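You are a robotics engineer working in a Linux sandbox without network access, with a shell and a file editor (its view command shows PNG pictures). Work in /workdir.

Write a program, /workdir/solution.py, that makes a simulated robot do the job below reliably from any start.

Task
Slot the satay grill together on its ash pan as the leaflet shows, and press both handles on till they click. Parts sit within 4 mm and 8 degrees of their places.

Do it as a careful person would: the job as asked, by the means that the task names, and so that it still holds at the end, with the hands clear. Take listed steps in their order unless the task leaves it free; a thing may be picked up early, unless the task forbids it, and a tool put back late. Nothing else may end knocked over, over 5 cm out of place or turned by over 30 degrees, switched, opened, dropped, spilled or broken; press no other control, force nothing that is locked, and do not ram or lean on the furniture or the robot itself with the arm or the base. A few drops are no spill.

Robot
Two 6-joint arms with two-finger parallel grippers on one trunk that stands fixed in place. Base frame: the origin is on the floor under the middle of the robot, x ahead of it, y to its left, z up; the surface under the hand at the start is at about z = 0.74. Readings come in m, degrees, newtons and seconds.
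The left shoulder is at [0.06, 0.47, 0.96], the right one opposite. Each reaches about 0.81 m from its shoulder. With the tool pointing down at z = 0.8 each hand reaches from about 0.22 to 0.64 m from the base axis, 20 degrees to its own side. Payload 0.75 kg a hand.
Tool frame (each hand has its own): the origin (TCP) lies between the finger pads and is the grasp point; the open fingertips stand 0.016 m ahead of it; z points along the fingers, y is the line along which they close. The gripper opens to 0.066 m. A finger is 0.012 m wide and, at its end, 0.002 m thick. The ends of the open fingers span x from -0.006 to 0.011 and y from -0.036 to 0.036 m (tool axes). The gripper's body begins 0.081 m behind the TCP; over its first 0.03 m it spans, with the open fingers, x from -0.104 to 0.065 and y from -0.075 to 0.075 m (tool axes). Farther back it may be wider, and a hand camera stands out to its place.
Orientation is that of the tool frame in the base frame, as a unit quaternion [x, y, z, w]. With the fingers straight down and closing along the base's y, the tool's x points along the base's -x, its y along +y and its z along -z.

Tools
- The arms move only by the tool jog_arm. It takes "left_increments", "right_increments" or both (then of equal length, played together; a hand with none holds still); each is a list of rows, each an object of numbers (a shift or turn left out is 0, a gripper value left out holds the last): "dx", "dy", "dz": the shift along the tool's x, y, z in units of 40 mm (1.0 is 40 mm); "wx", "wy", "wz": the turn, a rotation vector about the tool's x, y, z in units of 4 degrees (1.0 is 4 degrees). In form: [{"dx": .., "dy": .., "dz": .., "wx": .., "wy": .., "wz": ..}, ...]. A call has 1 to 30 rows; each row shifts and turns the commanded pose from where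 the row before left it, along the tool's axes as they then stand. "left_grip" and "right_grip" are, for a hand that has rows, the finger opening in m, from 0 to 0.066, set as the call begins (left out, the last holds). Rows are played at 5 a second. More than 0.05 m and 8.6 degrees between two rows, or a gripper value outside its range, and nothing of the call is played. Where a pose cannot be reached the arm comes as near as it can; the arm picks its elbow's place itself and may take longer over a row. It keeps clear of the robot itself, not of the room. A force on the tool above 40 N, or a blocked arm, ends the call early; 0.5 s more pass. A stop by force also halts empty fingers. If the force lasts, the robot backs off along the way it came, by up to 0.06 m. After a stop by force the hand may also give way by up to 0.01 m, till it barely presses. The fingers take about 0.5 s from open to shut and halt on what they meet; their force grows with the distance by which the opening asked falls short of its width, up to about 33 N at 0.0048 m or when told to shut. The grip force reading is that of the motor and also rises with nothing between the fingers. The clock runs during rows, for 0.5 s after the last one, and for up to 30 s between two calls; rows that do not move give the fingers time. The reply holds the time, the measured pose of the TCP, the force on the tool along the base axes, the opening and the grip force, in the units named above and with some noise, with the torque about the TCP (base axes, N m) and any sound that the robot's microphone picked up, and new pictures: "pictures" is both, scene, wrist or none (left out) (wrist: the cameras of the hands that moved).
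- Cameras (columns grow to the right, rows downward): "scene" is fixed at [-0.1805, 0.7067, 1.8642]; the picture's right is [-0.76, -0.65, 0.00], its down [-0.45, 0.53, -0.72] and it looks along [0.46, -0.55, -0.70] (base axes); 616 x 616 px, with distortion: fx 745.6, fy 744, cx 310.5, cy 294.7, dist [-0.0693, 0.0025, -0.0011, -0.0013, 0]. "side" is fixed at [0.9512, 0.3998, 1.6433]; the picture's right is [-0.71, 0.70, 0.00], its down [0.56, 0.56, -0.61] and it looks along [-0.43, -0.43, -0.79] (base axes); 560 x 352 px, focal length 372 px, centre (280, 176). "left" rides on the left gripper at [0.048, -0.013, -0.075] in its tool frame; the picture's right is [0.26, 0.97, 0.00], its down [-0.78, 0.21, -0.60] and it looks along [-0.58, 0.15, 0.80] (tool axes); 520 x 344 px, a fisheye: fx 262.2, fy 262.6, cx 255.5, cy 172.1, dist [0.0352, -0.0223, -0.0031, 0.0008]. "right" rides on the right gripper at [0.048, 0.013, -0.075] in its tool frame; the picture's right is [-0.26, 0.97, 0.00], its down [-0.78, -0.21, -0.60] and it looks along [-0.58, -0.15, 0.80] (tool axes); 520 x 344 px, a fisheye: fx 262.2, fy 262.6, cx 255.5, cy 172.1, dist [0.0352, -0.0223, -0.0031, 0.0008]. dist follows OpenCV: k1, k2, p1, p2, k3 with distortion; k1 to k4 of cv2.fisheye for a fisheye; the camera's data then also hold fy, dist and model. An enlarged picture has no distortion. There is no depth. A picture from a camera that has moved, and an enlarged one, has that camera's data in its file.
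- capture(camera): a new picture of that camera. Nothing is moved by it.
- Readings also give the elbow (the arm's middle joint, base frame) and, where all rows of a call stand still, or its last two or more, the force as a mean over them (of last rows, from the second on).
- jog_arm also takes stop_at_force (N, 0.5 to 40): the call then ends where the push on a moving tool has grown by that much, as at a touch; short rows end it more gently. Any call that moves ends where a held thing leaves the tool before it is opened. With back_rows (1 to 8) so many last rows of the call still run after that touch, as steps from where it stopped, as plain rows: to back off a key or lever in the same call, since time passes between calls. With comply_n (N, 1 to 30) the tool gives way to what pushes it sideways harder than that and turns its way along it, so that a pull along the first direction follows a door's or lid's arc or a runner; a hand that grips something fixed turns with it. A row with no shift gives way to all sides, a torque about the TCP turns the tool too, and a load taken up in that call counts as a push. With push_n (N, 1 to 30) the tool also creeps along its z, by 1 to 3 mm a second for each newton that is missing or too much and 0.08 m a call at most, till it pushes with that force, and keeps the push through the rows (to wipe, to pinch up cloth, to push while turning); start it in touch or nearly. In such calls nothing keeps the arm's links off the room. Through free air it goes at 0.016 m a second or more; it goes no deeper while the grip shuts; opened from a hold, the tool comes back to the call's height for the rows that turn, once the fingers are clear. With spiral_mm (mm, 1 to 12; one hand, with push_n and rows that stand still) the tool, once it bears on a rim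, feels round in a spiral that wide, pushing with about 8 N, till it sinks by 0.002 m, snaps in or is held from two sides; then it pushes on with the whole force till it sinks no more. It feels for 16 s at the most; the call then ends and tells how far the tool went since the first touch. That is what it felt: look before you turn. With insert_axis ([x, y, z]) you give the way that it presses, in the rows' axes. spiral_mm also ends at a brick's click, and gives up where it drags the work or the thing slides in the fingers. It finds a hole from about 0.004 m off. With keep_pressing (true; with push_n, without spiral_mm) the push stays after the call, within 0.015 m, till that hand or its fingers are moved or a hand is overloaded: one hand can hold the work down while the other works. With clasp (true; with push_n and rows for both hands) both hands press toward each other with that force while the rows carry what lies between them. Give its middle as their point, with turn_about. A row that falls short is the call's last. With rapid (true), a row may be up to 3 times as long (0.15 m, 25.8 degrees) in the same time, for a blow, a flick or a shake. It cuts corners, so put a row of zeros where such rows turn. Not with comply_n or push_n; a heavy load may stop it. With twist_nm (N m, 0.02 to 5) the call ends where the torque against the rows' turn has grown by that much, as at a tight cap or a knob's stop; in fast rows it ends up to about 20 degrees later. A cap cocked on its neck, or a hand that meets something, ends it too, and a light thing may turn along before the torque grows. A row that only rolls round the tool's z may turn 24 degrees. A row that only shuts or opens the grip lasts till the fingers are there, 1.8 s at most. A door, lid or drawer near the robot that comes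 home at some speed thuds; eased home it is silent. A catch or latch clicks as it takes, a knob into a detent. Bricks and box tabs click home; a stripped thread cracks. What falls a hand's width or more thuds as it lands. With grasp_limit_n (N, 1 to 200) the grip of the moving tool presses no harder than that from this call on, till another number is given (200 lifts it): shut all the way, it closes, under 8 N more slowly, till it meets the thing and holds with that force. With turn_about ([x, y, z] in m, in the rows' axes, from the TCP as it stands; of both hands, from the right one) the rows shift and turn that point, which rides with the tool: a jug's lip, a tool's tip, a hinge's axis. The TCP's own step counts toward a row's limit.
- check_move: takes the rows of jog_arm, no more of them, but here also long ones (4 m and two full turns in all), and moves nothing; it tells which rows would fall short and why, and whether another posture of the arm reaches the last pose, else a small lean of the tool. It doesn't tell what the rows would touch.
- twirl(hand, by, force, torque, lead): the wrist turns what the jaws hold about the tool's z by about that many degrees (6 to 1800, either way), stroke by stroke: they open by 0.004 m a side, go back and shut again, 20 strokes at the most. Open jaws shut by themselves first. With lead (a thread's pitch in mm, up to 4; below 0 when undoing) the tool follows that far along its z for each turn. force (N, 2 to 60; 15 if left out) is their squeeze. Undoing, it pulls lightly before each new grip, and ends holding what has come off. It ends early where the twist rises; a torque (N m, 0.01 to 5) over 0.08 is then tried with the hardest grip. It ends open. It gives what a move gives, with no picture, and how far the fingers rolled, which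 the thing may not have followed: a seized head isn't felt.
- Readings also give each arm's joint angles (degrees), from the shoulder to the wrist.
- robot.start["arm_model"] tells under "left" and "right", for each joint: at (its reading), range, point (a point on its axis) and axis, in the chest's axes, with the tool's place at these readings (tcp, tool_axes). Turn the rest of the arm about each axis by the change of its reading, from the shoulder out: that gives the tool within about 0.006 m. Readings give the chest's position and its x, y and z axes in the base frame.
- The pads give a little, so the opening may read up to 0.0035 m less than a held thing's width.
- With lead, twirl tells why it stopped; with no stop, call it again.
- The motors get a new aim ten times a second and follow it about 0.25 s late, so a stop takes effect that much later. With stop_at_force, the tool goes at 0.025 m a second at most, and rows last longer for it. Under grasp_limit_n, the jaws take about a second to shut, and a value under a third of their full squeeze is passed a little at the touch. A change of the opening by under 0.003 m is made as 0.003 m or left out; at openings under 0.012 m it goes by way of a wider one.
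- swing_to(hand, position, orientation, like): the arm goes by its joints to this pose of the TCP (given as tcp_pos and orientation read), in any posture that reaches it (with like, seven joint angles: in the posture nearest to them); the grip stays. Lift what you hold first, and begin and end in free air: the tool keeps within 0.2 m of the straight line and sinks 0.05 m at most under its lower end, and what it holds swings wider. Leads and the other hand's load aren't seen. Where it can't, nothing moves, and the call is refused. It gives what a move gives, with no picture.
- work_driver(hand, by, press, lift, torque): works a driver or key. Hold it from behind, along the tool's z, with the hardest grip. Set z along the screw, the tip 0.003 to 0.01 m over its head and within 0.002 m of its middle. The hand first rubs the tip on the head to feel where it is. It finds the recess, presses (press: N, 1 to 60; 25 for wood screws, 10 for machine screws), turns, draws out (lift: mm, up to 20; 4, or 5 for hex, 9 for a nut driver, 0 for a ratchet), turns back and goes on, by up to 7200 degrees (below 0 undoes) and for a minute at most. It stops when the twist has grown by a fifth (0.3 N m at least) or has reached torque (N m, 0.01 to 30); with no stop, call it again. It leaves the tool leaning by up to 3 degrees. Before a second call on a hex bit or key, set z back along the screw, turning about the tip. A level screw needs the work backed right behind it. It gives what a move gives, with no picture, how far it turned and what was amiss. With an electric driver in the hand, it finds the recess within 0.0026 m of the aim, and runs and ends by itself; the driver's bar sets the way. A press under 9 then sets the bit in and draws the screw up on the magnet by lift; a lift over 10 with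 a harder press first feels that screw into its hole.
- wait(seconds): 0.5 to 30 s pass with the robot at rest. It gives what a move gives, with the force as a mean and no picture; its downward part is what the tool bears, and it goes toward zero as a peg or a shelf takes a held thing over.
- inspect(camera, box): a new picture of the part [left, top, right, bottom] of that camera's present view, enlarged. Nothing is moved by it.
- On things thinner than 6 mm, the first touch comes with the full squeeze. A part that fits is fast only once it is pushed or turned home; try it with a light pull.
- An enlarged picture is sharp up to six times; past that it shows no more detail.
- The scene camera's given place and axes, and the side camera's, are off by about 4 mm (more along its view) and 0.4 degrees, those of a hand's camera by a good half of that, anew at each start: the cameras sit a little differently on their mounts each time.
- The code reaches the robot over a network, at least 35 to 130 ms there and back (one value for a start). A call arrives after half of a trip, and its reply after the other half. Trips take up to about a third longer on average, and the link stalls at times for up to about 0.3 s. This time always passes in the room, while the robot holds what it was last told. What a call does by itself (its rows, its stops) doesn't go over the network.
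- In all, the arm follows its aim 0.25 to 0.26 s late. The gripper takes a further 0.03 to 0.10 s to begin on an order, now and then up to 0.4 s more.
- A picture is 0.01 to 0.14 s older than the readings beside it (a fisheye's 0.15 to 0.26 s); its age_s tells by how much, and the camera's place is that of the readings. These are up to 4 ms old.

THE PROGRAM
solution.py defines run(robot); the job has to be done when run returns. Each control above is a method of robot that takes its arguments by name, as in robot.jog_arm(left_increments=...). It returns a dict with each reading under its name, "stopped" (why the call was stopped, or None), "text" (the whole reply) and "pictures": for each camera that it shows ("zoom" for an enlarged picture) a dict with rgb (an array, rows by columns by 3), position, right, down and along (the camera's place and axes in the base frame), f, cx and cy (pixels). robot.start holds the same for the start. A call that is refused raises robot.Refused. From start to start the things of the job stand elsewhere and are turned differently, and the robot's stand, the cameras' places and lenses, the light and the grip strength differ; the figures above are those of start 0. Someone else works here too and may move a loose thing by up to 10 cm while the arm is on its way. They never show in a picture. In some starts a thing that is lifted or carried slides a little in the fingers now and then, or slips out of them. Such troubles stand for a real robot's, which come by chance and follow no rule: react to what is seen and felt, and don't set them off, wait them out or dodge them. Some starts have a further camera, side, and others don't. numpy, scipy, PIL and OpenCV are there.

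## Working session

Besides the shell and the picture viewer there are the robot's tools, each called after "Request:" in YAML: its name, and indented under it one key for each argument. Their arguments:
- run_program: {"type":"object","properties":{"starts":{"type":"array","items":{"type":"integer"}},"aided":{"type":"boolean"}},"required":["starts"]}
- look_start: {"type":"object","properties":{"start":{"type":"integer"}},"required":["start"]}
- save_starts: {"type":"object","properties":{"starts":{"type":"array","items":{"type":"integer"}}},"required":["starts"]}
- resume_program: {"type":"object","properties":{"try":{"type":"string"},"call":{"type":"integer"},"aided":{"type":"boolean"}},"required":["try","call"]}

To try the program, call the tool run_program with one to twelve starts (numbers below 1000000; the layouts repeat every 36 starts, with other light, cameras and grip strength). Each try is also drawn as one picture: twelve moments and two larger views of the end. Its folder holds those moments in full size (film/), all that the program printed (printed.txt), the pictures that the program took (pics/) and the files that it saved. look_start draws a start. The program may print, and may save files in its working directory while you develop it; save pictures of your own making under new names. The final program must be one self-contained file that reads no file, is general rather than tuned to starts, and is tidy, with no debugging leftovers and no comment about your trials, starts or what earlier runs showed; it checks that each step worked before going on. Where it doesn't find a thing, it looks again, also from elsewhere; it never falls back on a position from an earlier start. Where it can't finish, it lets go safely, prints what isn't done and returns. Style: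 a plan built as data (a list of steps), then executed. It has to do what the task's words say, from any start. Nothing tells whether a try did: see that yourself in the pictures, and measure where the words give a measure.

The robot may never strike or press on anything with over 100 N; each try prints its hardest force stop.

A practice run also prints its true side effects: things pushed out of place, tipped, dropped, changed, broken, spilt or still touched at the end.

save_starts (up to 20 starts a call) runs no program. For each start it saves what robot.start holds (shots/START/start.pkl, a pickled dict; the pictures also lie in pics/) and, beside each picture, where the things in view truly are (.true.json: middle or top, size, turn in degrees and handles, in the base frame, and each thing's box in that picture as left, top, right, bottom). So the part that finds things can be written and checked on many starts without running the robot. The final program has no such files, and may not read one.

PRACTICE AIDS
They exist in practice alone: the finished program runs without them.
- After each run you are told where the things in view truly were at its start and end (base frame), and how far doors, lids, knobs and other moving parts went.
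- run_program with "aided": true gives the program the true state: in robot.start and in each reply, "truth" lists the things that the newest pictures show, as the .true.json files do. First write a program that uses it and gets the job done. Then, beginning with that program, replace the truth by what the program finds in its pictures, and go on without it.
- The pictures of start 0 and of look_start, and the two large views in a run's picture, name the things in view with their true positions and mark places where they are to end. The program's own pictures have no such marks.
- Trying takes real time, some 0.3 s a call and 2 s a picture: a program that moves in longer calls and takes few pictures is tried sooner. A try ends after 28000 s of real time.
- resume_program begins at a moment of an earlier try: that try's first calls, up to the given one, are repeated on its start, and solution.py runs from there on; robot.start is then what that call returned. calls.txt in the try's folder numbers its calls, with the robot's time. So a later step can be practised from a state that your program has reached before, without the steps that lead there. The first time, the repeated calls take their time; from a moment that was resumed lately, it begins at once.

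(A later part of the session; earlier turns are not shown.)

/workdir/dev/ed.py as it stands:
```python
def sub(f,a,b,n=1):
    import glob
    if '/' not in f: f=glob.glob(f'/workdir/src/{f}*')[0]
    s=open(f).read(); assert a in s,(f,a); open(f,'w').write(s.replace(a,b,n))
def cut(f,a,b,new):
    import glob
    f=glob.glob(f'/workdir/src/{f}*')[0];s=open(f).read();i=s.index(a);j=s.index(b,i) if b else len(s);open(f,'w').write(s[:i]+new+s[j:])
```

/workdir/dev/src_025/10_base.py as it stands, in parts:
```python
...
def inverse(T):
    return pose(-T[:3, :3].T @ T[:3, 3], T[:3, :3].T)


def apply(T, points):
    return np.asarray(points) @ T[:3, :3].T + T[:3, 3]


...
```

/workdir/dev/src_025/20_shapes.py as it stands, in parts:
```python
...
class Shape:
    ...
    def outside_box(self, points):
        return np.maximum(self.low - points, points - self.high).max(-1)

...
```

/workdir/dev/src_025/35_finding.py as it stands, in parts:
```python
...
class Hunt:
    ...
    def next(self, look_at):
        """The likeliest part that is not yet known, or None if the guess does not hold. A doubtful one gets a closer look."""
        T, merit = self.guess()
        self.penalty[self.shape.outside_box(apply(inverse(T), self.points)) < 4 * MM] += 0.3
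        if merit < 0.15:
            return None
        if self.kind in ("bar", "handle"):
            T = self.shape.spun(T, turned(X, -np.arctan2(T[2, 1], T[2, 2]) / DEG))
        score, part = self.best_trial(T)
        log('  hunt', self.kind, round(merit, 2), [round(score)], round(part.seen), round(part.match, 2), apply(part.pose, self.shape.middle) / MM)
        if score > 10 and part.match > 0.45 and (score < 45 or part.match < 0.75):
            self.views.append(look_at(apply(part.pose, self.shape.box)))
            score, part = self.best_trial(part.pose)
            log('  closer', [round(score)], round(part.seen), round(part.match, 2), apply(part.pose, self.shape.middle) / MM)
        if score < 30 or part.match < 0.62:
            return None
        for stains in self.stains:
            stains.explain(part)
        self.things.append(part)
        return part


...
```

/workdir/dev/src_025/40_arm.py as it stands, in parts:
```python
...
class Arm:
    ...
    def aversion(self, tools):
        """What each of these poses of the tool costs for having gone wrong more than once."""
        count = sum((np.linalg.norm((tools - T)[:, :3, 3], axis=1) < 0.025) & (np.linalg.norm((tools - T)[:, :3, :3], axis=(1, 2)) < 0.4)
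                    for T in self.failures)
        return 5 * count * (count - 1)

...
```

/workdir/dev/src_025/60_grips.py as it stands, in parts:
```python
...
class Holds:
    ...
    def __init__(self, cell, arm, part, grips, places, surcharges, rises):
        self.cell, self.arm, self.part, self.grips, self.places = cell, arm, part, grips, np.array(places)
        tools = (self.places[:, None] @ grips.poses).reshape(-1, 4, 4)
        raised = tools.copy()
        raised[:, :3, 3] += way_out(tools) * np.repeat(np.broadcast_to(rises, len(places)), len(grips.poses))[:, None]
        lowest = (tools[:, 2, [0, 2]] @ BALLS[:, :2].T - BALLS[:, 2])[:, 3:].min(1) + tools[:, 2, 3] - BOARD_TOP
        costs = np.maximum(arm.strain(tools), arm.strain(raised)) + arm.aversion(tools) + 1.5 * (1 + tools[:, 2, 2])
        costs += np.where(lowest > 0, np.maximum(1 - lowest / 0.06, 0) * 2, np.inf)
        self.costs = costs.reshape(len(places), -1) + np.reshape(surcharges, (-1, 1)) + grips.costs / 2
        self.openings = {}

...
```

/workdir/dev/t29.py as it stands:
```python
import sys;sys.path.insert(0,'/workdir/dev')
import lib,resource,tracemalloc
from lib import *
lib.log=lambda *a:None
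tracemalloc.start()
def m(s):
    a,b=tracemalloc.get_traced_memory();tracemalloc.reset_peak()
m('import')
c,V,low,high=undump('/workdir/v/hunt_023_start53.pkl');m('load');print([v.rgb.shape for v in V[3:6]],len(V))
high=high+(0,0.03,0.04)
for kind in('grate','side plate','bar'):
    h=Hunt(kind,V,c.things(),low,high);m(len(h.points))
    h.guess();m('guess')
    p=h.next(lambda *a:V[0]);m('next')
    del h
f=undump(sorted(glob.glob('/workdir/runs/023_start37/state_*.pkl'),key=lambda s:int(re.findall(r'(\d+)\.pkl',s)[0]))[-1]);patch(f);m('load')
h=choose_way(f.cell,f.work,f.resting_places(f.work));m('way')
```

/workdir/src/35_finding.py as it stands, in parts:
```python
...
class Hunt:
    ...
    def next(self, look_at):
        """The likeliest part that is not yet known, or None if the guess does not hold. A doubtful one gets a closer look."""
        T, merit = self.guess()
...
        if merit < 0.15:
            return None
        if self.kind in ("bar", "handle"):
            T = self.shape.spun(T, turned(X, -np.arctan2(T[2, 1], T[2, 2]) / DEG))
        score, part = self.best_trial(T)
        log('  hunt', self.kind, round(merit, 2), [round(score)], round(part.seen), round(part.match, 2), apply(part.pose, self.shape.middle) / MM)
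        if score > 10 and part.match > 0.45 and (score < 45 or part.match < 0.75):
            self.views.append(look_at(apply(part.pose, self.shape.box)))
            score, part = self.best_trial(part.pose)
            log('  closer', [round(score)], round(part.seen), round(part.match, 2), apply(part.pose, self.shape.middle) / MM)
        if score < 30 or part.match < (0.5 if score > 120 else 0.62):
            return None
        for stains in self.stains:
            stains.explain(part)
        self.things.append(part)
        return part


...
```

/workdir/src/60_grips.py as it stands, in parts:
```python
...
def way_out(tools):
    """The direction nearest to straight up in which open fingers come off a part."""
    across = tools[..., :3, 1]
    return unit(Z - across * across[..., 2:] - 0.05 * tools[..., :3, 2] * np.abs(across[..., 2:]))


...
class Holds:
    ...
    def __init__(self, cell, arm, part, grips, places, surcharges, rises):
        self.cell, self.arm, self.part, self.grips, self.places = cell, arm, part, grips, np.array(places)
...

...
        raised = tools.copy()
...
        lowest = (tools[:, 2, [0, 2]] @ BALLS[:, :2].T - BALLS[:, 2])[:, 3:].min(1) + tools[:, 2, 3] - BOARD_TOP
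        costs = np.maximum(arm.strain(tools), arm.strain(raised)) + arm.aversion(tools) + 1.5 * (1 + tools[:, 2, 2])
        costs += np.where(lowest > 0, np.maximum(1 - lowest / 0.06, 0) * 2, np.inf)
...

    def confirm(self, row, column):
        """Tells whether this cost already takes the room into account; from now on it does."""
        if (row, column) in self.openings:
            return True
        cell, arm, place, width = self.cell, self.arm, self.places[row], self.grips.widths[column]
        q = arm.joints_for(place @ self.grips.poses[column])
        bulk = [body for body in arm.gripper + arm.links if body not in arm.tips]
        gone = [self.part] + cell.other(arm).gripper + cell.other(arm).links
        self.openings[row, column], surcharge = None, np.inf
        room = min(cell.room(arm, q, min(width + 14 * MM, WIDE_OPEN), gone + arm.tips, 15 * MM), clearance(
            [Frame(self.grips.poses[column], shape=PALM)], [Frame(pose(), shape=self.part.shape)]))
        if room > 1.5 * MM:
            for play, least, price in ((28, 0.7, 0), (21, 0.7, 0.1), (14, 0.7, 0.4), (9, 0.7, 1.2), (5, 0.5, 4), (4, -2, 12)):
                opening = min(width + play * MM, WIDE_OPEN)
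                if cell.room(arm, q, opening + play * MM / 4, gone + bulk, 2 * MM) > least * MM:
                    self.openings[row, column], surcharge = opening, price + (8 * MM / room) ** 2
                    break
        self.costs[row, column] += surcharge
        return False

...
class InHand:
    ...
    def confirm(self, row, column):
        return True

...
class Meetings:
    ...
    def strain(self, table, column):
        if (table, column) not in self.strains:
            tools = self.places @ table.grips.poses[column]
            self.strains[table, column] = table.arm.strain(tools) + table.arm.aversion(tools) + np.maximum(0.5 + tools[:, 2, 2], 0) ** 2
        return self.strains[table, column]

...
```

```bash
cd /workdir && cat > /tmp/e.py <<'E'
import sys;sys.path.insert(0,'/workdir/dev')
from ed import *
sub('35','''        self.penalty[self.shape.outside_box(apply(inverse(T), self.points)) < 4 * MM] += 0.3
''','''        tried = [self.shape.outside_box(apply(inverse(T), some)) < 4 * MM for some in np.array_split(self.points, 40)]
        self.penalty[np.concatenate(tried)] += 0.3
''')
cut('60','''        tools = (self.places[:, None] @ grips.poses)''','''    def confirm(self, row, column):
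        """Tells whether this cost''','''        rises = np.broadcast_to(rises, len(places))
        costs = np.vstack([self.reach(self.places[k:k + 40], rises[k:k + 40]) for k in range(0, len(places), 40)])
        self.costs, self.openings = costs + np.reshape(surcharges, (-1, 1)) + grips.costs / 2, {}

    def reach(self, places, rises):
        """The costs of all grips at some poses, from each of which the hand has to rise by so much."""
        arm, tools = self.arm, (places[:, None] @ self.grips.poses).reshape(-1, 4, 4)
        raised = tools.copy()
        raised[:, :3, 3] += way_out(tools) * np.repeat(rises, len(self.grips.poses))[:, None]
        lowest = (tools[:, 2, [0, 2]] @ BALLS[:, :2].T - BALLS[:, 2])[:, 3:].min(1) + tools[:, 2, 3] - BOARD_TOP
        costs = np.maximum(arm.strain(tools), arm.strain(raised)) + arm.aversion(tools) + 1.5 * (1 + tools[:, 2, 2])
        costs += np.where(lowest > 0, np.maximum(1 - lowest / 0.06, 0) * 2, np.inf)
        return costs.reshape(len(places), -1)

''')
E
python3 /tmp/e.py && python3 dev/t29.py && cat src/50_cell.py dev/build.py dev/stub.py
```

```text
import 121 121 traced 0 0 1.0
load 174 167 traced 45 51 1.1
[(344, 520, 3), (616, 616, 3), (352, 560, 3)] 12
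1011465 300 269 traced 127 174 4.3
guess 304 258 traced 127 170 4.6
next 304 275 traced 127 170 6.0
1011465 317 276 traced 127 174 9.3
guess 317 264 traced 127 170 9.7
next 317 295 traced 127 170 11.0
1011465 318 279 traced 129 175 14.1
guess 318 268 traced 129 171 14.4
next 318 279 traced 129 171 16.7
load 318 279 traced 56 129 16.7
way 318 279 traced 56 68 24.1
# --------------------------------------------------------------------- the work place

def tool_pose(place, heading=0, lean=0, spin=0):
    """The tool pointing down, leant forward towards a heading, and spun about its own axis."""
    return pose(place, turn(Z, heading) @ turn(Y, 180 - lean) @ turn(Z, spin))


# Hand poses for the calibration: along the board, height, heading, lean, spin and opening.
SURVEY = [(0.25, 0.22, 0, 0, 0, 0.066), (0.22, 0.20, 45, 5, 45, 0.04), (0.14, 0.20, 85, 30, 100, 0.02),
          (0.05, 0.20, 50, 40, 150, 0.066), (0.08, 0.19, 0, 30, 70, 0.03), (0.06, 0.19, 30, 10, -10, 0.066)]
# Poses of a hand's camera that show the origin a little above the picture's middle, clear of the fingers.
VIEWPOINTS = np.array([tool_pose((0, 0, 0), heading, lean, spin) @ pose(-distance * Z) @ turned(X, -10)
                       for heading in range(0, 360, 20) for lean in (10, 28, 45, 62)
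                       for spin in range(0, 360, 45) for distance in (0.21, 0.28, 0.36)])
FIXED_DOUBT, HAND_DOUBT = spread(0.7, 0.01), spread(1.5, 0.3)


class Cell:
    """The robot, the things in front of it, and the means to look at them and to move among them."""

    def __init__(self, robot):
        self.robot = robot
        self.arms = [Arm(robot, name) for name in HANDS]
        self.cameras = {name: Frame(camera_pose(picture), doubt=spread(5, 0.4))
                        for name, picture in robot.start["pictures"].items() if name not in HANDS}
        self.fixed_cameras = list(self.cameras)
        self.cameras.update({arm.name: arm.camera for arm in self.arms})
        self.lenses = {name: View(robot.start["pictures"][name], frame) for name, frame in self.cameras.items()}
        self.board = Frame(pose((0.5, 0, BOARD_TOP)), shape=BOARD, kind="kitting board")
        self.pan = Frame(pose((*np.multiply(NEST, MM), 0)), self.board, PAN)
        self.table = Frame(pose(), self.board, TABLE, traced=False)
        self.furniture = [self.table, Frame(pose(), shape=PLATFORM, traced=False)]
        self.furniture += [Frame(pose(), self.table, shape, traced=False) for shape in (WALL, KEEP_OUT)]
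        self.leaflet = Frame(pose((0.19, 0, TABLE.high[2])), self.table, LEAFLET, traced=False)
        self.parts = [Frame(pose((x * MM, y * MM, 0), turn(Z, yaw)), self.board, SHAPES[kind], kind=kind)
                      for kind, x, y, yaw in RACKS]

    def other(self, arm):
        return self.arms[1 - self.arms.index(arm)]

    def things(self):
        return [self.board, self.pan, self.leaflet] + self.furniture + self.parts

    def limbs(self):
        return [body for arm in self.arms for body in arm.gripper + arm.links]

    def bodies(self):
        return self.things() + self.limbs()

    # Pictures.

    def picture(self, camera):
        return View(self.robot.capture(camera=camera)["pictures"][camera], self.cameras[camera])

    def close_up(self, camera, centre, radius):
        """An enlarged picture of the ball around centre, cut from inside the camera's view."""
        lens = self.lenses[camera]
        half = lens.focal[0] * np.arctan(radius / np.linalg.norm(centre - lens.frame.pose[:3, 3]))
        half = np.clip(half, lens.size[0] / 12, lens.size[1] * (0.42 if lens.fisheye else 0.49))
        room = lens.size / 2 * (np.array([0.75, 0.9]) if lens.fisheye else 1) - half
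        middle = np.clip(lens.project(centre), lens.size / 2 - room, lens.size / 2 + room)
        box = np.r_[middle - half, middle + half].astype(int).tolist()
        return View(self.robot.inspect(camera=camera, box=box)["pictures"]["zoom"], lens.frame)

    def look(self, arms, centre, radius):
        """Pictures of the ball around centre from these hands and from the fixed cameras."""
        for arm in arms:
            if not arm.still:
                arm.rest()
        views = [self.picture(arm.name) if np.linalg.norm(arm.camera.pose[:3, 3] - centre) < 1.6 * radius or arm.held
                 else self.close_up(arm.name, centre, radius) for arm in arms]
        fixed = [self.close_up(name, centre, radius).frozen([], FIXED_DOUBT) for name in self.fixed_cameras]
        self.check_board(fixed)
        return views + fixed

    def check_board(self, views):
        """Follow the board if the fixed cameras show that it has been pushed."""
        before, scores = self.board.local, []
        for millimetres, degrees in ((0.7, 0.05), (8, 1)):
            self.board.local, self.board.doubt = before, level_doubt(before, millimetres, degrees, 0.01, 0.01)
            scores.append(fit(views, self.bodies(), [self.board], [self.board, self.pan]))
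        self.board.local = before
        if scores[1] > 1.4 * scores[0] + 10:
            self.follow_board([before])

    def board_views(self, camera):
        return [self.close_up(camera, apply(self.board.pose, (0, y, 0.02)), 0.2) for y in (-0.28, 0, 0.28)]

    def follow_board(self, guesses):
        """Measure by the fixed cameras where the board has slid to, starting from each of these poses."""
        views = [view.frozen([], FIXED_DOUBT) for name in self.fixed_cameras for view in self.board_views(name)]
        found = []
        for T in guesses:
            self.board.local, self.board.doubt = T, level_doubt(T, 6, 0.8, 0.01, 0.01)
            found.append((fit(views, self.bodies(), [self.board], [self.board, self.pan], guesses=60), self.board.local))
        self.board.local = best(found)
        log('BOARD AT', mmdeg(untwist(inverse(self.table.pose) @ self.board.pose)), [round(f[0]) for f in found])

    def measure(self, views, arms, doubts):
        """Fit these hands, and the things whose doubts are given, to fresh views."""
        lenses = [view.frame for view in views if view.frame.parent is None]
        doubts = {**doubts, **{arm.hand: arm.doubt() for arm in arms}, **{frame: FIXED_DOUBT for frame in lenses}}
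        for frame, doubt in doubts.items():
            frame.doubt = doubt
        for arm in arms:
            arm.hand.local = arm.modelled(arm.joints, arm.errors)
        fit(views, self.bodies(), list(doubts), guesses=24, rounds=4)
        for arm, view in zip(arms, views):
            if arm.trim is None and view.match > 0.6 and view.seen > 40:
                arm.calibrate()
            arm.believe_sighting()

    # Calibration.

    def find_board(self):
        """Find the board in the fixed cameras, then set those cameras right by it."""
        views, found = [self.picture(name) for name in self.fixed_cameras], []
        for x, y, yaw in itertools.product(np.arange(0.40, 0.65, 0.04), np.arange(-0.18, 0.16, 0.04), (0,)):
            self.board.local, self.board.doubt = pose((x, y, BOARD_TOP), turn(Z, yaw)), spread((15, 15, 1), (0.2, 0.2, 2))
            found.append((fit(views[:1], self.bodies(), [self.board], guesses=4), self.board.local))
        T = best(found)
        self.board.local = pose((*T[:2, 3], BOARD_TOP), turn(Z, np.arctan2(T[1, 0], T[0, 0]) / DEG))
        for name, view in zip(self.fixed_cameras, views):
            view.frame.doubt = spread(10, 0.6)
            fit([view], self.bodies(), [view.frame], self.things(), guesses=30)
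        if views[0].match < 0.4:
            raise Trouble("the kitting board is not in sight")
        for name, view in zip(self.fixed_cameras, views):
            closer = self.board_views(name)
            view.frame.doubt = spread(4, 0.2)
            fit(closer, self.bodies(), [view.frame], self.things())
            log('fixed camera', name, [(round(v.seen), round(v.match, 2)) for v in [view] + closer])
        self.table.attach(None)
        self.find_leaflet(views)

    def find_leaflet(self, views):
        """Find where the leaflet stands behind the board, so as to keep clear of it."""
        others, found = [body for body in self.bodies() if body is not self.leaflet], []
        for x, y in itertools.product((0.2, 0.25), np.arange(-0.16, 0.17, 0.04)):
            trial = Frame(pose((x, y, TABLE.high[2])), self.table, LEAFLET, spread((20, 20, 2), (0.2, 0.5, 6)))
            found.append((fit(views, others + [trial], [trial]), trial.local))
        self.leaflet.local = best(found)
        log('leaflet', mmdeg(untwist(self.leaflet.local)))

    def calibrate(self, arm):
        """Learn the camera's seat from the fingers, and the arm's errors from views of the board."""
        shots = []
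        for y, height, heading, lean, spin, opening in SURVEY:
            place = apply(self.board.pose, (-0.08, arm.side * y, height))
            tries = (tool_pose(place + share * (arm.shoulder - place) * (1, 1, 0), -arm.side * heading, lean, -arm.side * spin)
                     for share in np.arange(0, 0.5, 0.02))
            self.travel(arm, arm.joints_for(next(T for T in tries if arm.stretch(T) < 0.57)), grip=opening)
            shots.append((arm.joints, arm.opening, self.picture(arm.name)))
        arm.seat_camera(shots)

        def sight(shot):
            arm.joints, opening, view = shot
            arm.posture(arm.joints, opening)
            arm.hand.doubt = arm.doubt() + spread(1.5, 0.3)
            return fit([view], self.bodies(), [arm.hand], self.things(), guesses=60, rounds=5)

        for shot in sorted(shots, key=sight, reverse=True):
            sight(shot)
            log('  sight', round(shot[2].seen), round(shot[2].match, 2), mmdeg(untwist(inverse(arm.modelled(arm.joints, arm.errors)) @ arm.hand.local)))
            if shot[2].match > 0.55:
                arm.calibrate()
        arm.read(arm.reply)
        log('errors', arm.errors[:6], mmdeg(arm.errors[6:12]), mmdeg(arm.errors[12:]))
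        if len(arm.sightings) < 3:
            raise Trouble(f"the {arm.name} hand's camera does not make out the board")

    # Moving among the things.

    def room(self, arm, q, opening=None, ignore=(), enough=0.03):
        """The clearance that the arm and its load would have at these joint angles."""
        other = self.other(arm)
        movers = arm.gripper + arm.links + ([arm.held] if arm.held else [])
        arm.posture(q, arm.opening if opening is None else opening)
        least = clearance([b for b in movers if b not in ignore],
                          [b for b in self.things() + other.gripper + other.links if b not in movers and b not in ignore], enough)
        arm.posture(arm.joints, arm.opening)
        return least

    def route(self, arm, goal):
        """Rows of joint angles that lead to the goal clear of everything, or None."""
        ends = [(arm.chain(q)[-1], self.room(arm, q)) for q in (arm.joints, goal)]
        if ends[1][1] < 0:
            return None

        def clear(q, margin):
            T = arm.chain(q)[-1]
            needed = min([margin] + [room - MM + 0.1 * max(gap(T, end)[0] - 0.03, 0) for end, room in ends])
            return self.room(arm, q, enough=margin + MM) >= needed

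        @functools.cache
        def leg(a, b, margin):
            a, b = np.array(a), np.array(b)
            marks = [arm.chain(a + (b - a) * share)[-1] for share in np.linspace(0, 1, 7)]
            rows = 6 * max(max(np.divide(gap(A, B), (0.042, 7.5))) for A, B in zip(marks, marks[1:]))
            path = list(arm.tacked(a, [a + (b - a) * share for share in eased(rows)])) if rows > 1e-6 else []
            return path if all(clear(q, margin) and clear((q + last) / 2, margin) for q, last in zip(path, [a] + path)) else None

        def lifts(q):
            """Joint angles with a bent elbow that raise the hand more and more, by the shoulder or straight up."""
            swung = [arm.bent(q) + np.array([0, -1, 0, 0, 0.3, 0]) * angle for angle in (7, 15, 28)]
            risen = [arm.bent(arm.solve(shifted(arm.chain(q)[-1], height * Z))) for height in (0.05, 0.11, 0.18)]
            return [tuple(arm.bent(q))] + [tuple(np.clip(r, *JOINT_RANGE.T)) for pair in zip(swung, risen) for r in pair]

        outs, ins = lifts(arm.joints), lifts(goal)
        pairs = sorted(itertools.product(range(len(outs)), repeat=2), key=sum)
        detours = [[]] if gap(ends[0][0], ends[1][0])[0] < 0.06 and abs(goal[0] - arm.joints[0]) < 4 else []
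        detours += [[outs[i], *via, ins[j]] for via in ([], [(*RESTING[:5], goal[5])]) for i, j in pairs]
        for margin, detour in itertools.product((0.025, 0.012), detours):
            stations = [tuple(arm.joints), *detour, tuple(goal)]
            legs = [(a, b, margin) for a, b in zip(stations, stations[1:])]
            if all(leg(*part) is not None for part in legs[-1:] + legs):
                return [q for part in legs for q in leg(*part)] or [goal]
        return None

    def travel(self, arm, goal, **options):
        """Go to joint angles through free air; the other arm makes way if it has to."""
        path, other = self.route(arm, goal), self.other(arm)
        if path is None and np.abs(other.joints - RESTING)[:3].max() > 5:
            other.follow(self.route(other, np.r_[RESTING[:5], other.joints[5]]) or [other.joints])
            path = self.route(arm, goal)
        if path is None:
            raise Trouble(f"the {arm.name} arm finds no free way")
        arm.trim = None
        if arm.follow(path, **options):
            raise Trouble(f"the {arm.name} arm is held up")
        log('travel', arm.name, len(path), 'err', arm.joints - goal)

    def withdraw(self):
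        """Bring the empty hands out of the way."""
        for arm in self.arms:
            if not arm.held and np.abs(arm.joints - RESTING)[:5].max() > 5:
                self.travel(arm, np.r_[RESTING[:5], arm.joints[5]])

    def glide(self, arm, goal, pace=0.012, within=1.2 * MM, point=(0, 0, 0), tries=4, **options):
        """Move straight through free air till a point that rides with the tool is where it should be."""
        for k in range(tries):
            stopped = arm.follow(arm.line(goal, pace), **options)
            miss = gap(arm.hand.pose @ pose(point), goal @ pose(point))
            if miss[0] < within and miss[1] < 600 * within:
                break
        log('glide', arm.name, k + 1, 'miss %.2f mm %.2f deg' % (miss[0] / MM, miss[1]), stopped or '')

    def aim_camera(self, arm, points, dislike, postures=()):
        """Bring an arm's camera to where it sees these points, from a direction that is little disliked.

        The arm keeps clear of the given postures of the other one. Tells whether it found such a place.
        """
        other, centre = self.other(arm), (points.min(0) + points.max(0)) / 2
        eyes = np.concatenate([pose(centre) @ VIEWPOINTS, [arm.camera.pose]])
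        tools, offsets = eyes @ inverse(arm.camera.local), eyes[:, :3, 3] - centre
        joints = arm.joints_for(tools)
        costs = (arm.strain(tools) + 8 * np.linalg.norm(offsets, axis=1) + dislike(unit(offsets))
                 + np.sqrt(np.abs(joints - arm.joints).max(1) / 150))
        least, choice, free = np.inf, None, 0
        for k in np.argsort(costs)[:300]:
            if costs[k] >= least or free > 30:
                break
            rooms = []
            for q in [*postures, other.joints]:
                other.posture(q, other.opening)
                rooms.append(self.room(arm, joints[k], WIDE_OPEN) if min(rooms, default=1) >= 0.03 else 0)
            if min(rooms) >= 0.03:
                arm.posture(joints[k], WIDE_OPEN)
                cost, free = costs[k] + 6 * (1 - visible(self.lenses[arm.name], self.bodies(), points).mean()), free + 1
                arm.posture(arm.joints, arm.opening)
                if cost < least:
                    least, choice = cost, k
        log('aim', arm.name, least, free, offsets[choice] if choice is not None else None)
        if choice is not None and (choice < len(VIEWPOINTS) or arm.opening < WIDE_OPEN - 4 * MM):
            self.travel(arm, joints[choice])
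            if arm.opening < WIDE_OPEN - 4 * MM:
                arm.rest(2, grip=WIDE_OPEN)
        return choice is not None


import glob,re
out=[]
for f in sorted(glob.glob('/workdir/src/*.py')):
    out.append(''.join(l for l in open(f) if not re.match(r'\s*((if .*|else): )?(log|snap|dump|log_reply)\(',l)).strip('\n'))
s='\n\n\n'.join(out)+'\n'
assert not re.search(r'\b(?<!\.)(log|snap|dump|log_reply|mmdeg|describe)\(',s)
compile(s,'solution.py','exec');open('/workdir/solution.py','w').write(s);print(len(s.split('\n')),'lines')
import sys;sys.path.insert(0,'/workdir/dev')
import lib
run=lib.wrap(lib.run)
```

```bash
cd /workdir && rm -rf dev/src_026 && cp -r src dev/src_026 && cp dev/stub.py solution.py && df -h /workdir | tail -1 && du -sh runs
```

```text
/dev/vda        252G   14G   68G  18% /
13G	runs
```

Request:
run_program:
  starts: [48,50,58,44,74,78,82,83,88,89]

```text
start 48: the program ran to its end; ended at 1083 s after 679 calls; force stops 0; side effects: none; picture: runs/026_start48/film.png
truly, at the start (base frame, m): end plate middle [0.44, 0.18, 0.802], turned -90.0 degrees; end plate middle [0.44, 0.32, 0.802], turned -90.0 degrees; dividing plate middle [0.44, 0.25, 0.781], turned -90.0 degrees; side plate middle [0.622, 0.265, 0.784], turned -90.0 degrees; side plate middle [0.562, 0.265, 0.784], turned -90.0 degrees; charcoal grate middle [0.598, -0.24, 0.773], turned -90.0 degrees; charcoal grate middle [0.57, -0.356, 0.773], turned -4.0 degrees; grill bar middle [0.444, -0.193, 0.754], turned -90.0 degrees; grill bar middle [0.444, -0.231, 0.754], turned -90.0 degrees; grill bar middle [0.444, -0.269, 0.754], turned -90.0 degrees; grill bar middle [0.34, -0.282, 0.75], turned -12.0 degrees; grill bar middle [0.358, -0.447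, 0.754], turned 169.0 degrees; wooden handle middle [0.573, -0.462, 0.76], turned 126.0 degrees; wooden handle middle [0.418, -0.425, 0.762], turned 35.0 degrees; grill kitting board middle [0.51, -0.025, 0.753], turned -90.0 degrees; ash pan middle [0.525, -0.025, 0.76], turned -90.0 degrees
truly, at the end (base frame, m): end plate middle [0.525, -0.125, 0.808], turned 90.0 degrees; end plate middle [0.526, 0.075, 0.808], turned 90.0 degrees; dividing plate middle [0.525, -0.025, 0.787], turned -90.0 degrees; side plate middle [0.478, -0.025, 0.806], turned -90.0 degrees; side plate middle [0.573, -0.025, 0.806], turned -90.0 degrees; charcoal grate middle [0.527, 0.024, 0.779], turned -90.0 degrees; charcoal grate middle [0.524, -0.074, 0.779], turned -90.0 degrees; grill bar middle [0.525, -0.06, 0.839], turned -90.0 degrees; grill bar middle [0.526, 0.047, 0.839], turned 90.0 degrees; grill bar middle [0.525, 0.011, 0.839], turned -90.0 degrees; grill bar middle [0.525, -0.097, 0.839], turned -90.0 degrees; grill bar middle [0.525, -0.025, 0.839], turned -90.0 degrees; wooden handle middle [0.526, 0.075, 0.856], turned -90.0 degrees; wooden handle middle [0.525, -0.125, 0.856], turned -90.0 degrees

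start 50: the program ran to its end; ended at 1126 s after 733 calls; force stops 0; side effects: none; picture: runs/026_start50/film.png
truly, at the start (base frame, m): end plate middle [0.44, 0.18, 0.802], turned -90.0 degrees; end plate middle [0.44, 0.32, 0.802], turned -90.0 degrees; dividing plate middle [0.44, 0.25, 0.781], turned -90.0 degrees; side plate middle [0.622, 0.265, 0.784], turned -90.0 degrees; side plate middle [0.562, 0.265, 0.784], turned -90.0 degrees; charcoal grate middle [0.598, -0.24, 0.773], turned -90.0 degrees; charcoal grate middle [0.598, -0.37, 0.773], turned -90.0 degrees; grill bar middle [0.444, -0.193, 0.754], turned -90.0 degrees; grill bar middle [0.341, -0.336, 0.751], turned 15.0 degrees; grill bar middle [0.595, -0.166, 0.754], turned 92.0 degrees; grill bar middle [0.426, -0.238, 0.754], turned 88.0 degrees; grill bar middle [0.534, -0.276, 0.754], turned -2.0 degrees; wooden handle middle [0.511, -0.393, 0.762], turned 25.0 degrees; wooden handle middle [0.666, -0.427, 0.762], turned 0.0 degrees; grill kitting board middle [0.51, -0.025, 0.753], turned -90.0 degrees; ash pan middle [0.525, -0.025, 0.76], turned -90.0 degrees
truly, at the end (base frame, m): end plate middle [0.525, 0.075, 0.808], turned 90.0 degrees; end plate middle [0.525, -0.125, 0.808], turned -90.0 degrees; dividing plate middle [0.525, -0.025, 0.787], turned -90.0 degrees; side plate middle [0.478, -0.025, 0.806], turned -90.0 degrees; side plate middle [0.573, -0.025, 0.806], turned -90.0 degrees; charcoal grate middle [0.524, 0.025, 0.779], turned -90.0 degrees; charcoal grate middle [0.524, -0.076, 0.779], turned -90.0 degrees; grill bar middle [0.525, 0.047, 0.839], turned 90.0 degrees; grill bar middle [0.526, -0.061, 0.839], turned -90.0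 degrees; grill bar middle [0.526, -0.097, 0.839], turned 90.0 degrees; grill bar middle [0.526, -0.025, 0.839], turned -90.0 degrees; grill bar middle [0.525, 0.011, 0.839], turned -90.0 degrees; wooden handle middle [0.525, -0.125, 0.856], turned -90.0 degrees; wooden handle middle [0.525, 0.075, 0.856], turned -90.0 degrees

start 58: the program ran to its end; ended at 1109 s after 710 calls; force stops 0; side effects: none; picture: runs/026_start58/film.png
truly, at the start (base frame, m): end plate middle [0.49, 0.13, 0.802], turned -90.0 degrees; end plate middle [0.49, 0.27, 0.802], turned -90.0 degrees; dividing plate middle [0.49, 0.2, 0.781], turned -90.0 degrees; side plate middle [0.672, 0.215, 0.784], turned -90.0 degrees; side plate middle [0.612, 0.215, 0.784], turned -90.0 degrees; charcoal grate middle [0.648, -0.29, 0.773], turned -90.0 degrees; charcoal grate middle [0.669, -0.467, 0.773], turned -37.0 degrees; grill bar middle [0.494, -0.243, 0.754], turned -90.0 degrees; grill bar middle [0.425, -0.5, 0.754], turned -170.0 degrees; grill bar middle [0.507, -0.318, 0.754], turned 73.0 degrees; grill bar middle [0.519, -0.478, 0.754], turned -109.0 degrees; grill bar middle [0.494, -0.395, 0.754], turned -90.0 degrees; wooden handle middle [0.403, -0.284, 0.762], turned 8.0 degrees; wooden handle middle [0.616, -0.37, 0.762], turned 73.0 degrees; ash pan middle [0.575, -0.075, 0.76], turned -90.0 degrees; grill kitting board middle [0.56, -0.075, 0.753], turned -90.0 degrees
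truly, at the end (base frame, m): end plate middle [0.528, 0.025, 0.808], turned -85.0 degrees; end plate middle [0.544, -0.175, 0.808], turned 94.0 degrees; dividing plate middle [0.536, -0.075, 0.787], turned 95.0 degrees; side plate middle [0.489, -0.078, 0.806], turned -85.0 degrees; side plate middle [0.583, -0.071, 0.806], turned -85.0 degrees; charcoal grate middle [0.532, -0.026, 0.779], turned 95.0 degrees; charcoal grate middle [0.541, -0.126, 0.779], turned -86.0 degrees; grill bar middle [0.54, -0.147, 0.839], turned -86.0 degrees; grill bar middle [0.532, -0.039, 0.839], turned -86.0 degrees; grill bar middle [0.538, -0.111, 0.839], turned 94.0 degrees; grill bar middle [0.53, -0.003, 0.839], turned -86.0 degrees; grill bar middle [0.536, -0.075, 0.839], turned 95.0 degrees; wooden handle middle [0.544, -0.174, 0.856], turned -86.0 degrees; wooden handle middle [0.528, 0.024, 0.856], turned 95.0 degrees

start 44: the program ran to its end; ended at 901 s after 599 calls; force stops 0; side effects: none; picture: runs/026_start44/film.png
truly, at the start (base frame, m): end plate middle [0.39, 0.13, 0.802], turned -90.0 degrees; end plate middle [0.39, 0.27, 0.802], turned -90.0 degrees; dividing plate middle [0.39, 0.2, 0.781], turned -90.0 degrees; side plate middle [0.572, 0.215, 0.784], turned -90.0 degrees; side plate middle [0.512, 0.215, 0.784], turned -90.0 degrees; charcoal grate middle [0.548, -0.29, 0.773], turned -90.0 degrees; charcoal grate middle [0.548, -0.42, 0.773], turned -90.0 degrees; grill bar middle [0.394, -0.243, 0.754], turned -90.0 degrees; grill bar middle [0.394, -0.281, 0.754], turned -90.0 degrees; grill bar middle [0.612, -0.396, 0.754], turned -2.0 degrees; grill bar middle [0.464, -0.373, 0.754], turned 9.0 degrees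; grill bar middle [0.296, -0.433, 0.753], turned -27.0 degrees; wooden handle middle [0.461, -0.484, 0.762], turned 132.0 degrees; wooden handle middle [0.405, -0.342, 0.762], turned -108.0 degrees; grill kitting board middle [0.46, -0.075, 0.753], turned -90.0 degrees; ash pan middle [0.475, -0.075, 0.76], turned -90.0 degrees
truly, at the end (base frame, m): end plate middle [0.475, 0.025, 0.808], turned -90.0 degrees; end plate middle [0.476, -0.175, 0.808], turned -90.0 degrees; dividing plate middle [0.475, -0.075, 0.787], turned 90.0 degrees; side plate middle [0.428, -0.075, 0.806], turned -90.0 degrees; side plate middle [0.522, -0.075, 0.806], turned -90.0 degrees; charcoal grate middle [0.476, -0.025, 0.779], turned -90.0 degrees; charcoal grate middle [0.476, -0.125, 0.779], turned 90.0 degrees; grill bar middle [0.476, -0.002, 0.839], turned -90.0 degrees; grill bar middle [0.476, -0.038, 0.839], turned 90.0 degrees; grill bar middle [0.477, -0.146, 0.839], turned -90.0 degrees; grill bar middle [0.476, -0.075, 0.839], turned -90.0 degrees; grill bar middle [0.476, -0.111, 0.839], turned 90.0 degrees; wooden handle middle [0.475, 0.025, 0.856], turned 89.0 degrees; wooden handle middle [0.476, -0.175, 0.856], turned 90.0 degrees; green work t-shirt middle [0.643, 0.492, 0.784], its own corners (two of the hem, then the upper outer ends) [[0.737, 0.5, 0.743], [0.633, 0.474, 0.742], [0.724, 0.621, 0.752], [0.712, 0.433, 0.741]], the middle of its top edge [0.533, 0.524, 0.745], 12% lying open

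start 74: the program ran to its end; ended at 1288 s after 763 calls; force stops 0; side effects: none; picture: runs/026_start74/film.png
truly, at the start (base frame, m): end plate middle [0.44, 0.18, 0.802], turned -90.0 degrees; end plate middle [0.44, 0.32, 0.802], turned -90.0 degrees; dividing plate middle [0.44, 0.25, 0.781], turned -90.0 degrees; side plate middle [0.622, 0.265, 0.784], turned -90.0 degrees; side plate middle [0.562, 0.265, 0.784], turned -90.0 degrees; charcoal grate middle [0.609, -0.252, 0.773], turned -136.0 degrees; charcoal grate middle [0.642, -0.39, 0.769], turned -95.0 degrees; grill bar middle [0.451, -0.218, 0.754], turned 80.0 degrees; grill bar middle [0.466, -0.464, 0.744], turned -89.0 degrees; grill bar middle [0.337, -0.215, 0.744], turned -177.0 degrees; grill bar middle [0.444, -0.307, 0.754], turned -90.0 degrees; grill bar middle [0.48, -0.349, 0.754], turned -81.0 degrees; wooden handle middle [0.34, -0.362, 0.76], turned -135.0 degrees; wooden handle middle [0.532, -0.417, 0.762], turned 93.0 degrees; grill kitting board middle [0.51, -0.025, 0.753], turned -90.0 degrees; ash pan middle [0.525, -0.025, 0.76], turned -90.0 degrees
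truly, at the end (base frame, m): end plate middle [0.525, -0.125, 0.808], turned 90.0 degrees; end plate middle [0.524, 0.075, 0.808], turned -90.0 degrees; dividing plate middle [0.525, -0.025, 0.787], turned 90.0 degrees; side plate middle [0.478, -0.025, 0.806], turned -90.0 degrees; side plate middle [0.572, -0.025, 0.806], turned -90.0 degrees; charcoal grate middle [0.524, -0.076, 0.779], turned -90.0 degrees; charcoal grate middle [0.525, 0.026, 0.779], turned -90.0 degrees; grill bar middle [0.525, 0.047, 0.839], turned -90.0 degrees; grill bar middle [0.525, -0.097, 0.839], turned -90.0 degrees; grill bar middle [0.525, -0.061, 0.839], turned 171.0 degrees; grill bar middle [0.524, 0.011, 0.839], turned -90.0 degrees; grill bar middle [0.525, -0.025, 0.839], turned 90.0 degrees; wooden handle middle [0.524, 0.076, 0.856], turned 90.0 degrees; wooden handle middle [0.525, -0.125, 0.856], turned -89.0 degrees

start 78: the program ran to its end; ended at 1937 s after 1505 calls; force stops 0; side effects: none; picture: runs/026_start78/film.png
truly, at the start (base frame, m): end plate middle [0.49, 0.18, 0.802], turned -90.0 degrees; end plate middle [0.49, 0.32, 0.802], turned -90.0 degrees; dividing plate middle [0.49, 0.25, 0.781], turned -90.0 degrees; side plate middle [0.672, 0.265, 0.784], turned -90.0 degrees; side plate middle [0.612, 0.265, 0.784], turned -90.0 degrees; charcoal grate middle [0.648, -0.24, 0.773], turned -90.0 degrees; charcoal grate middle [0.721, -0.434, 0.769], turned -119.0 degrees; grill bar middle [0.528, -0.258, 0.754], turned -95.0 degrees; grill bar middle [0.494, -0.231, 0.754], turned -90.0 degrees; grill bar middle [0.381, -0.257, 0.744], turned -8.0 degrees; grill bar middle [0.494, -0.307, 0.754], turned -90.0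 degrees; grill bar middle [0.494, -0.345, 0.754], turned -90.0 degrees; wooden handle middle [0.524, -0.468, 0.759], turned -147.0 degrees; wooden handle middle [0.603, -0.368, 0.762], turned 164.0 degrees; grill kitting board middle [0.56, -0.025, 0.753], turned -90.0 degrees; ash pan middle [0.575, -0.025, 0.76], turned -90.0 degrees
truly, at the end (base frame, m): end plate middle [0.53, 0.073, 0.808], turned -86.0 degrees; end plate middle [0.546, -0.127, 0.808], turned -86.0 degrees; dividing plate middle [0.538, -0.027, 0.787], turned 95.0 degrees; side plate middle [0.491, -0.031, 0.806], turned -85.0 degrees; side plate middle [0.585, -0.024, 0.806], turned -85.0 degrees; charcoal grate middle [0.541, -0.077, 0.779], turned -85.0 degrees; charcoal grate middle [0.521, 0.005, 0.841], turned -89.0 degrees; grill bar middle [0.51, -0.263, 0.754], turned -91.0 degrees; grill bar middle [0.474, -0.239, 0.754], turned -85.0 degrees; grill bar middle [0.374, -0.258, 0.744], turned 12.0 degrees; grill bar middle [0.48, -0.315, 0.754], turned -85.0 degrees; grill bar middle [0.483, -0.353, 0.754], turned -85.0 degrees; wooden handle middle [0.523, -0.474, 0.759], turned -142.0 degrees; wooden handle middle [0.594, -0.367, 0.762], turned 169.0 degrees

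start 82: the program ran to its end; ended at 979 s after 636 calls; force stops 0; side effects: none; picture: runs/026_start82/film.png
truly, at the start (base frame, m): end plate middle [0.39, 0.18, 0.802], turned -90.0 degrees; end plate middle [0.39, 0.32, 0.802], turned -90.0 degrees; dividing plate middle [0.39, 0.25, 0.781], turned -90.0 degrees; side plate middle [0.572, 0.265, 0.784], turned -90.0 degrees; side plate middle [0.512, 0.265, 0.784], turned -90.0 degrees; charcoal grate middle [0.548, -0.24, 0.773], turned -90.0 degrees; charcoal grate middle [0.549, -0.466, 0.769], turned -171.0 degrees; grill bar middle [0.288, -0.293, 0.744], turned 178.0 degrees; grill bar middle [0.301, -0.444, 0.754], turned -44.0 degrees; grill bar middle [0.394, -0.269, 0.754], turned -90.0 degrees; grill bar middle [0.396, -0.201, 0.754], turned -96.0 degrees; grill bar middle [0.635, -0.402, 0.744], turned -177.0 degrees; wooden handle middle [0.412, -0.372, 0.762], turned 96.0 degrees; wooden handle middle [0.342, -0.34, 0.762], turned 175.0 degrees; ash pan middle [0.475, -0.025, 0.76], turned -90.0 degrees; grill kitting board middle [0.46, -0.025, 0.753], turned -90.0 degrees
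truly, at the end (base frame, m): end plate middle [0.475, 0.075, 0.808], turned 90.0 degrees; end plate middle [0.475, -0.125, 0.808], turned -90.0 degrees; dividing plate middle [0.475, -0.025, 0.787], turned -90.0 degrees; side plate middle [0.522, -0.025, 0.806], turned -90.0 degrees; side plate middle [0.427, -0.025, 0.806], turned -90.0 degrees; charcoal grate middle [0.476, -0.075, 0.779], turned -90.0 degrees; charcoal grate middle [0.476, 0.024, 0.779], turned -90.0 degrees; grill bar middle [0.474, -0.061, 0.839], turned 90.0 degrees; grill bar middle [0.475, 0.012, 0.839], turned 90.0 degrees; grill bar middle [0.476, -0.025, 0.839], turned 90.0 degrees; grill bar middle [0.474, 0.047, 0.839], turned -90.0 degrees; grill bar middle [0.474, -0.097, 0.839], turned 90.0 degrees; wooden handle middle [0.475, -0.125, 0.856], turned -90.0 degrees; wooden handle middle [0.475, 0.075, 0.856], turned -90.0 degrees; green work t-shirt middle [0.643, 0.542, 0.784], its own corners (two of the hem, then the upper outer ends) [[0.737, 0.55, 0.743], [0.633, 0.524, 0.742], [0.724, 0.671, 0.752], [0.712, 0.483, 0.741]], the middle of its top edge [0.533, 0.574, 0.745], 12% lying open

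start 83: the program ran to its end; ended at 1014 s after 656 calls; force stops 0; side effects: none; picture: runs/026_start83/film.png
truly, at the start (base frame, m): end plate middle [0.44, 0.18, 0.802], turned -90.0 degrees; end plate middle [0.44, 0.32, 0.802], turned -90.0 degrees; dividing plate middle [0.44, 0.25, 0.781], turned -90.0 degrees; side plate middle [0.622, 0.265, 0.784], turned -90.0 degrees; side plate middle [0.562, 0.265, 0.784], turned -90.0 degrees; charcoal grate middle [0.598, -0.24, 0.773], turned -90.0 degrees; charcoal grate middle [0.648, -0.361, 0.773], turned 151.0 degrees; grill bar middle [0.335, -0.412, 0.744], turned -1.0 degrees; grill bar middle [0.525, -0.468, 0.752], turned -162.0 degrees; grill bar middle [0.353, -0.18, 0.754], turned 170.0 degrees; grill bar middle [0.39, -0.282, 0.754], turned 87.0 degrees; grill bar middle [0.444, -0.345, 0.754], turned -90.0 degrees; wooden handle middle [0.483, -0.296, 0.762], turned -173.0 degrees; wooden handle middle [0.403, -0.414, 0.762], turned 175.0 degrees; ash pan middle [0.525, -0.025, 0.76], turned -90.0 degrees; grill kitting board middle [0.51, -0.025, 0.753], turned -90.0 degrees
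truly, at the end (base frame, m): end plate middle [0.525, 0.075, 0.808], turned -90.0 degrees; end plate middle [0.526, -0.125, 0.808], turned -90.0 degrees; dividing plate middle [0.525, -0.025, 0.787], turned 90.0 degrees; side plate middle [0.478, -0.025, 0.806], turned -90.0 degrees; side plate middle [0.572, -0.025, 0.806], turned -90.0 degrees; charcoal grate middle [0.524, 0.025, 0.779], turned -90.0 degrees; charcoal grate middle [0.524, -0.077, 0.779], turned 90.0 degrees; grill bar middle [0.525, -0.097, 0.839], turned 8.0 degrees; grill bar middle [0.526, -0.061, 0.839], turned -90.0 degrees; grill bar middle [0.523, -0.025, 0.839], turned -90.0 degrees; grill bar middle [0.525, 0.047, 0.839], turned 90.0 degrees; grill bar middle [0.525, 0.011, 0.839], turned -90.0 degrees; wooden handle middle [0.526, -0.125, 0.856], turned 90.0 degrees; wooden handle middle [0.525, 0.075, 0.856], turned 91.0 degrees

start 88: the program ran to its end; ended at 1096 s after 708 calls; force stops 0; side effects: none; picture: runs/026_start88/film.png
truly, at the start (base frame, m): end plate middle [0.44, 0.18, 0.802], turned -90.0 degrees; end plate middle [0.44, 0.32, 0.802], turned -90.0 degrees; dividing plate middle [0.44, 0.25, 0.781], turned -90.0 degrees; side plate middle [0.622, 0.265, 0.784], turned -90.0 degrees; side plate middle [0.562, 0.265, 0.784], turned -90.0 degrees; charcoal grate middle [0.619, -0.244, 0.773], turned 129.0 degrees; charcoal grate middle [0.639, -0.434, 0.769], turned -129.0 degrees; grill bar middle [0.444, -0.193, 0.754], turned -90.0 degrees; grill bar middle [0.421, -0.279, 0.754], turned 87.0 degrees; grill bar middle [0.336, -0.423, 0.751], turned -35.0 degrees; grill bar middle [0.444, -0.307, 0.754], turned -90.0 degrees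; grill bar middle [0.536, -0.435, 0.754], turned 164.0 degrees; wooden handle middle [0.467, -0.373, 0.762], turned 151.0 degrees; wooden handle middle [0.485, -0.238, 0.762], turned -87.0 degrees; grill kitting board middle [0.51, -0.025, 0.753], turned -90.0 degrees; ash pan middle [0.525, -0.025, 0.76], turned -90.0 degrees
truly, at the end (base frame, m): end plate middle [0.525, -0.125, 0.808], turned 90.0 degrees; end plate middle [0.526, 0.075, 0.808], turned 90.0 degrees; dividing plate middle [0.525, -0.025, 0.787], turned 90.0 degrees; side plate middle [0.478, -0.025, 0.806], turned -90.0 degrees; side plate middle [0.572, -0.025, 0.806], turned -90.0 degrees; charcoal grate middle [0.524, 0.024, 0.779], turned 90.0 degrees; charcoal grate middle [0.524, -0.076, 0.779], turned -90.0 degrees; grill bar middle [0.525, 0.011, 0.839], turned -89.0 degrees; grill bar middle [0.525, -0.061, 0.839], turned -90.0 degrees; grill bar middle [0.527, 0.047, 0.839], turned -90.0 degrees; grill bar middle [0.525, -0.097, 0.839], turned 91.0 degrees; grill bar middle [0.525, -0.025, 0.839], turned -90.0 degrees; wooden handle middle [0.526, 0.075, 0.856], turned 90.0 degrees; wooden handle middle [0.525, -0.125, 0.856], turned -90.0 degrees

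start 89: the program ran to its end; ended at 1142 s after 704 calls; force stops 0; side effects: none; picture: runs/026_start89/film.png
truly, at the start (base frame, m): end plate middle [0.44, 0.18, 0.802], turned -90.0 degrees; end plate middle [0.44, 0.32, 0.802], turned -90.0 degrees; dividing plate middle [0.44, 0.25, 0.781], turned -90.0 degrees; side plate middle [0.622, 0.265, 0.784], turned -90.0 degrees; side plate middle [0.562, 0.265, 0.784], turned -90.0 degrees; charcoal grate middle [0.598, -0.24, 0.773], turned -90.0 degrees; charcoal grate middle [0.598, -0.37, 0.773], turned -90.0 degrees; grill bar middle [0.444, -0.193, 0.754], turned -90.0 degrees; grill bar middle [0.341, -0.256, 0.751], turned -23.0 degrees; grill bar middle [0.444, -0.269, 0.754], turned -90.0 degrees; grill bar middle [0.576, -0.458, 0.753], turned 72.0 degrees; grill bar middle [0.444, -0.345, 0.754], turned -90.0 degrees; wooden handle middle [0.366, -0.467, 0.759], turned -52.0 degrees; wooden handle middle [0.316, -0.375, 0.751], turned -178.0 degrees; ash pan middle [0.525, -0.025, 0.76], turned -90.0 degrees; grill kitting board middle [0.51, -0.025, 0.753], turned -90.0 degrees
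truly, at the end (base frame, m): end plate middle [0.526, 0.075, 0.808], turned 90.0 degrees; end plate middle [0.525, -0.125, 0.808], turned -90.0 degrees; dividing plate middle [0.526, -0.025, 0.787], turned -90.0 degrees; side plate middle [0.479, -0.025, 0.806], turned -90.0 degrees; side plate middle [0.573, -0.025, 0.806], turned -90.0 degrees; charcoal grate middle [0.527, 0.024, 0.779], turned -90.0 degrees; charcoal grate middle [0.525, -0.076, 0.779], turned -90.0 degrees; grill bar middle [0.527, 0.047, 0.839], turned 90.0 degrees; grill bar middle [0.525, -0.061, 0.839], turned 90.0 degrees; grill bar middle [0.527, 0.011, 0.839], turned -90.0 degrees; grill bar middle [0.526, -0.097, 0.839], turned -90.0 degrees; grill bar middle [0.527, -0.024, 0.839], turned 90.0 degrees; wooden handle middle [0.525, -0.125, 0.856], turned 89.0 degrees; wooden handle middle [0.526, 0.076, 0.856], turned 90.0 degrees; green work t-shirt middle [0.693, 0.543, 0.784], its own corners (two of the hem, then the upper outer ends) [[0.787, 0.551, 0.743], [0.683, 0.525, 0.742], [0.774, 0.671, 0.752], [0.762, 0.483, 0.741]], the middle of its top edge [0.583, 0.575, 0.745], 12% lying open
```

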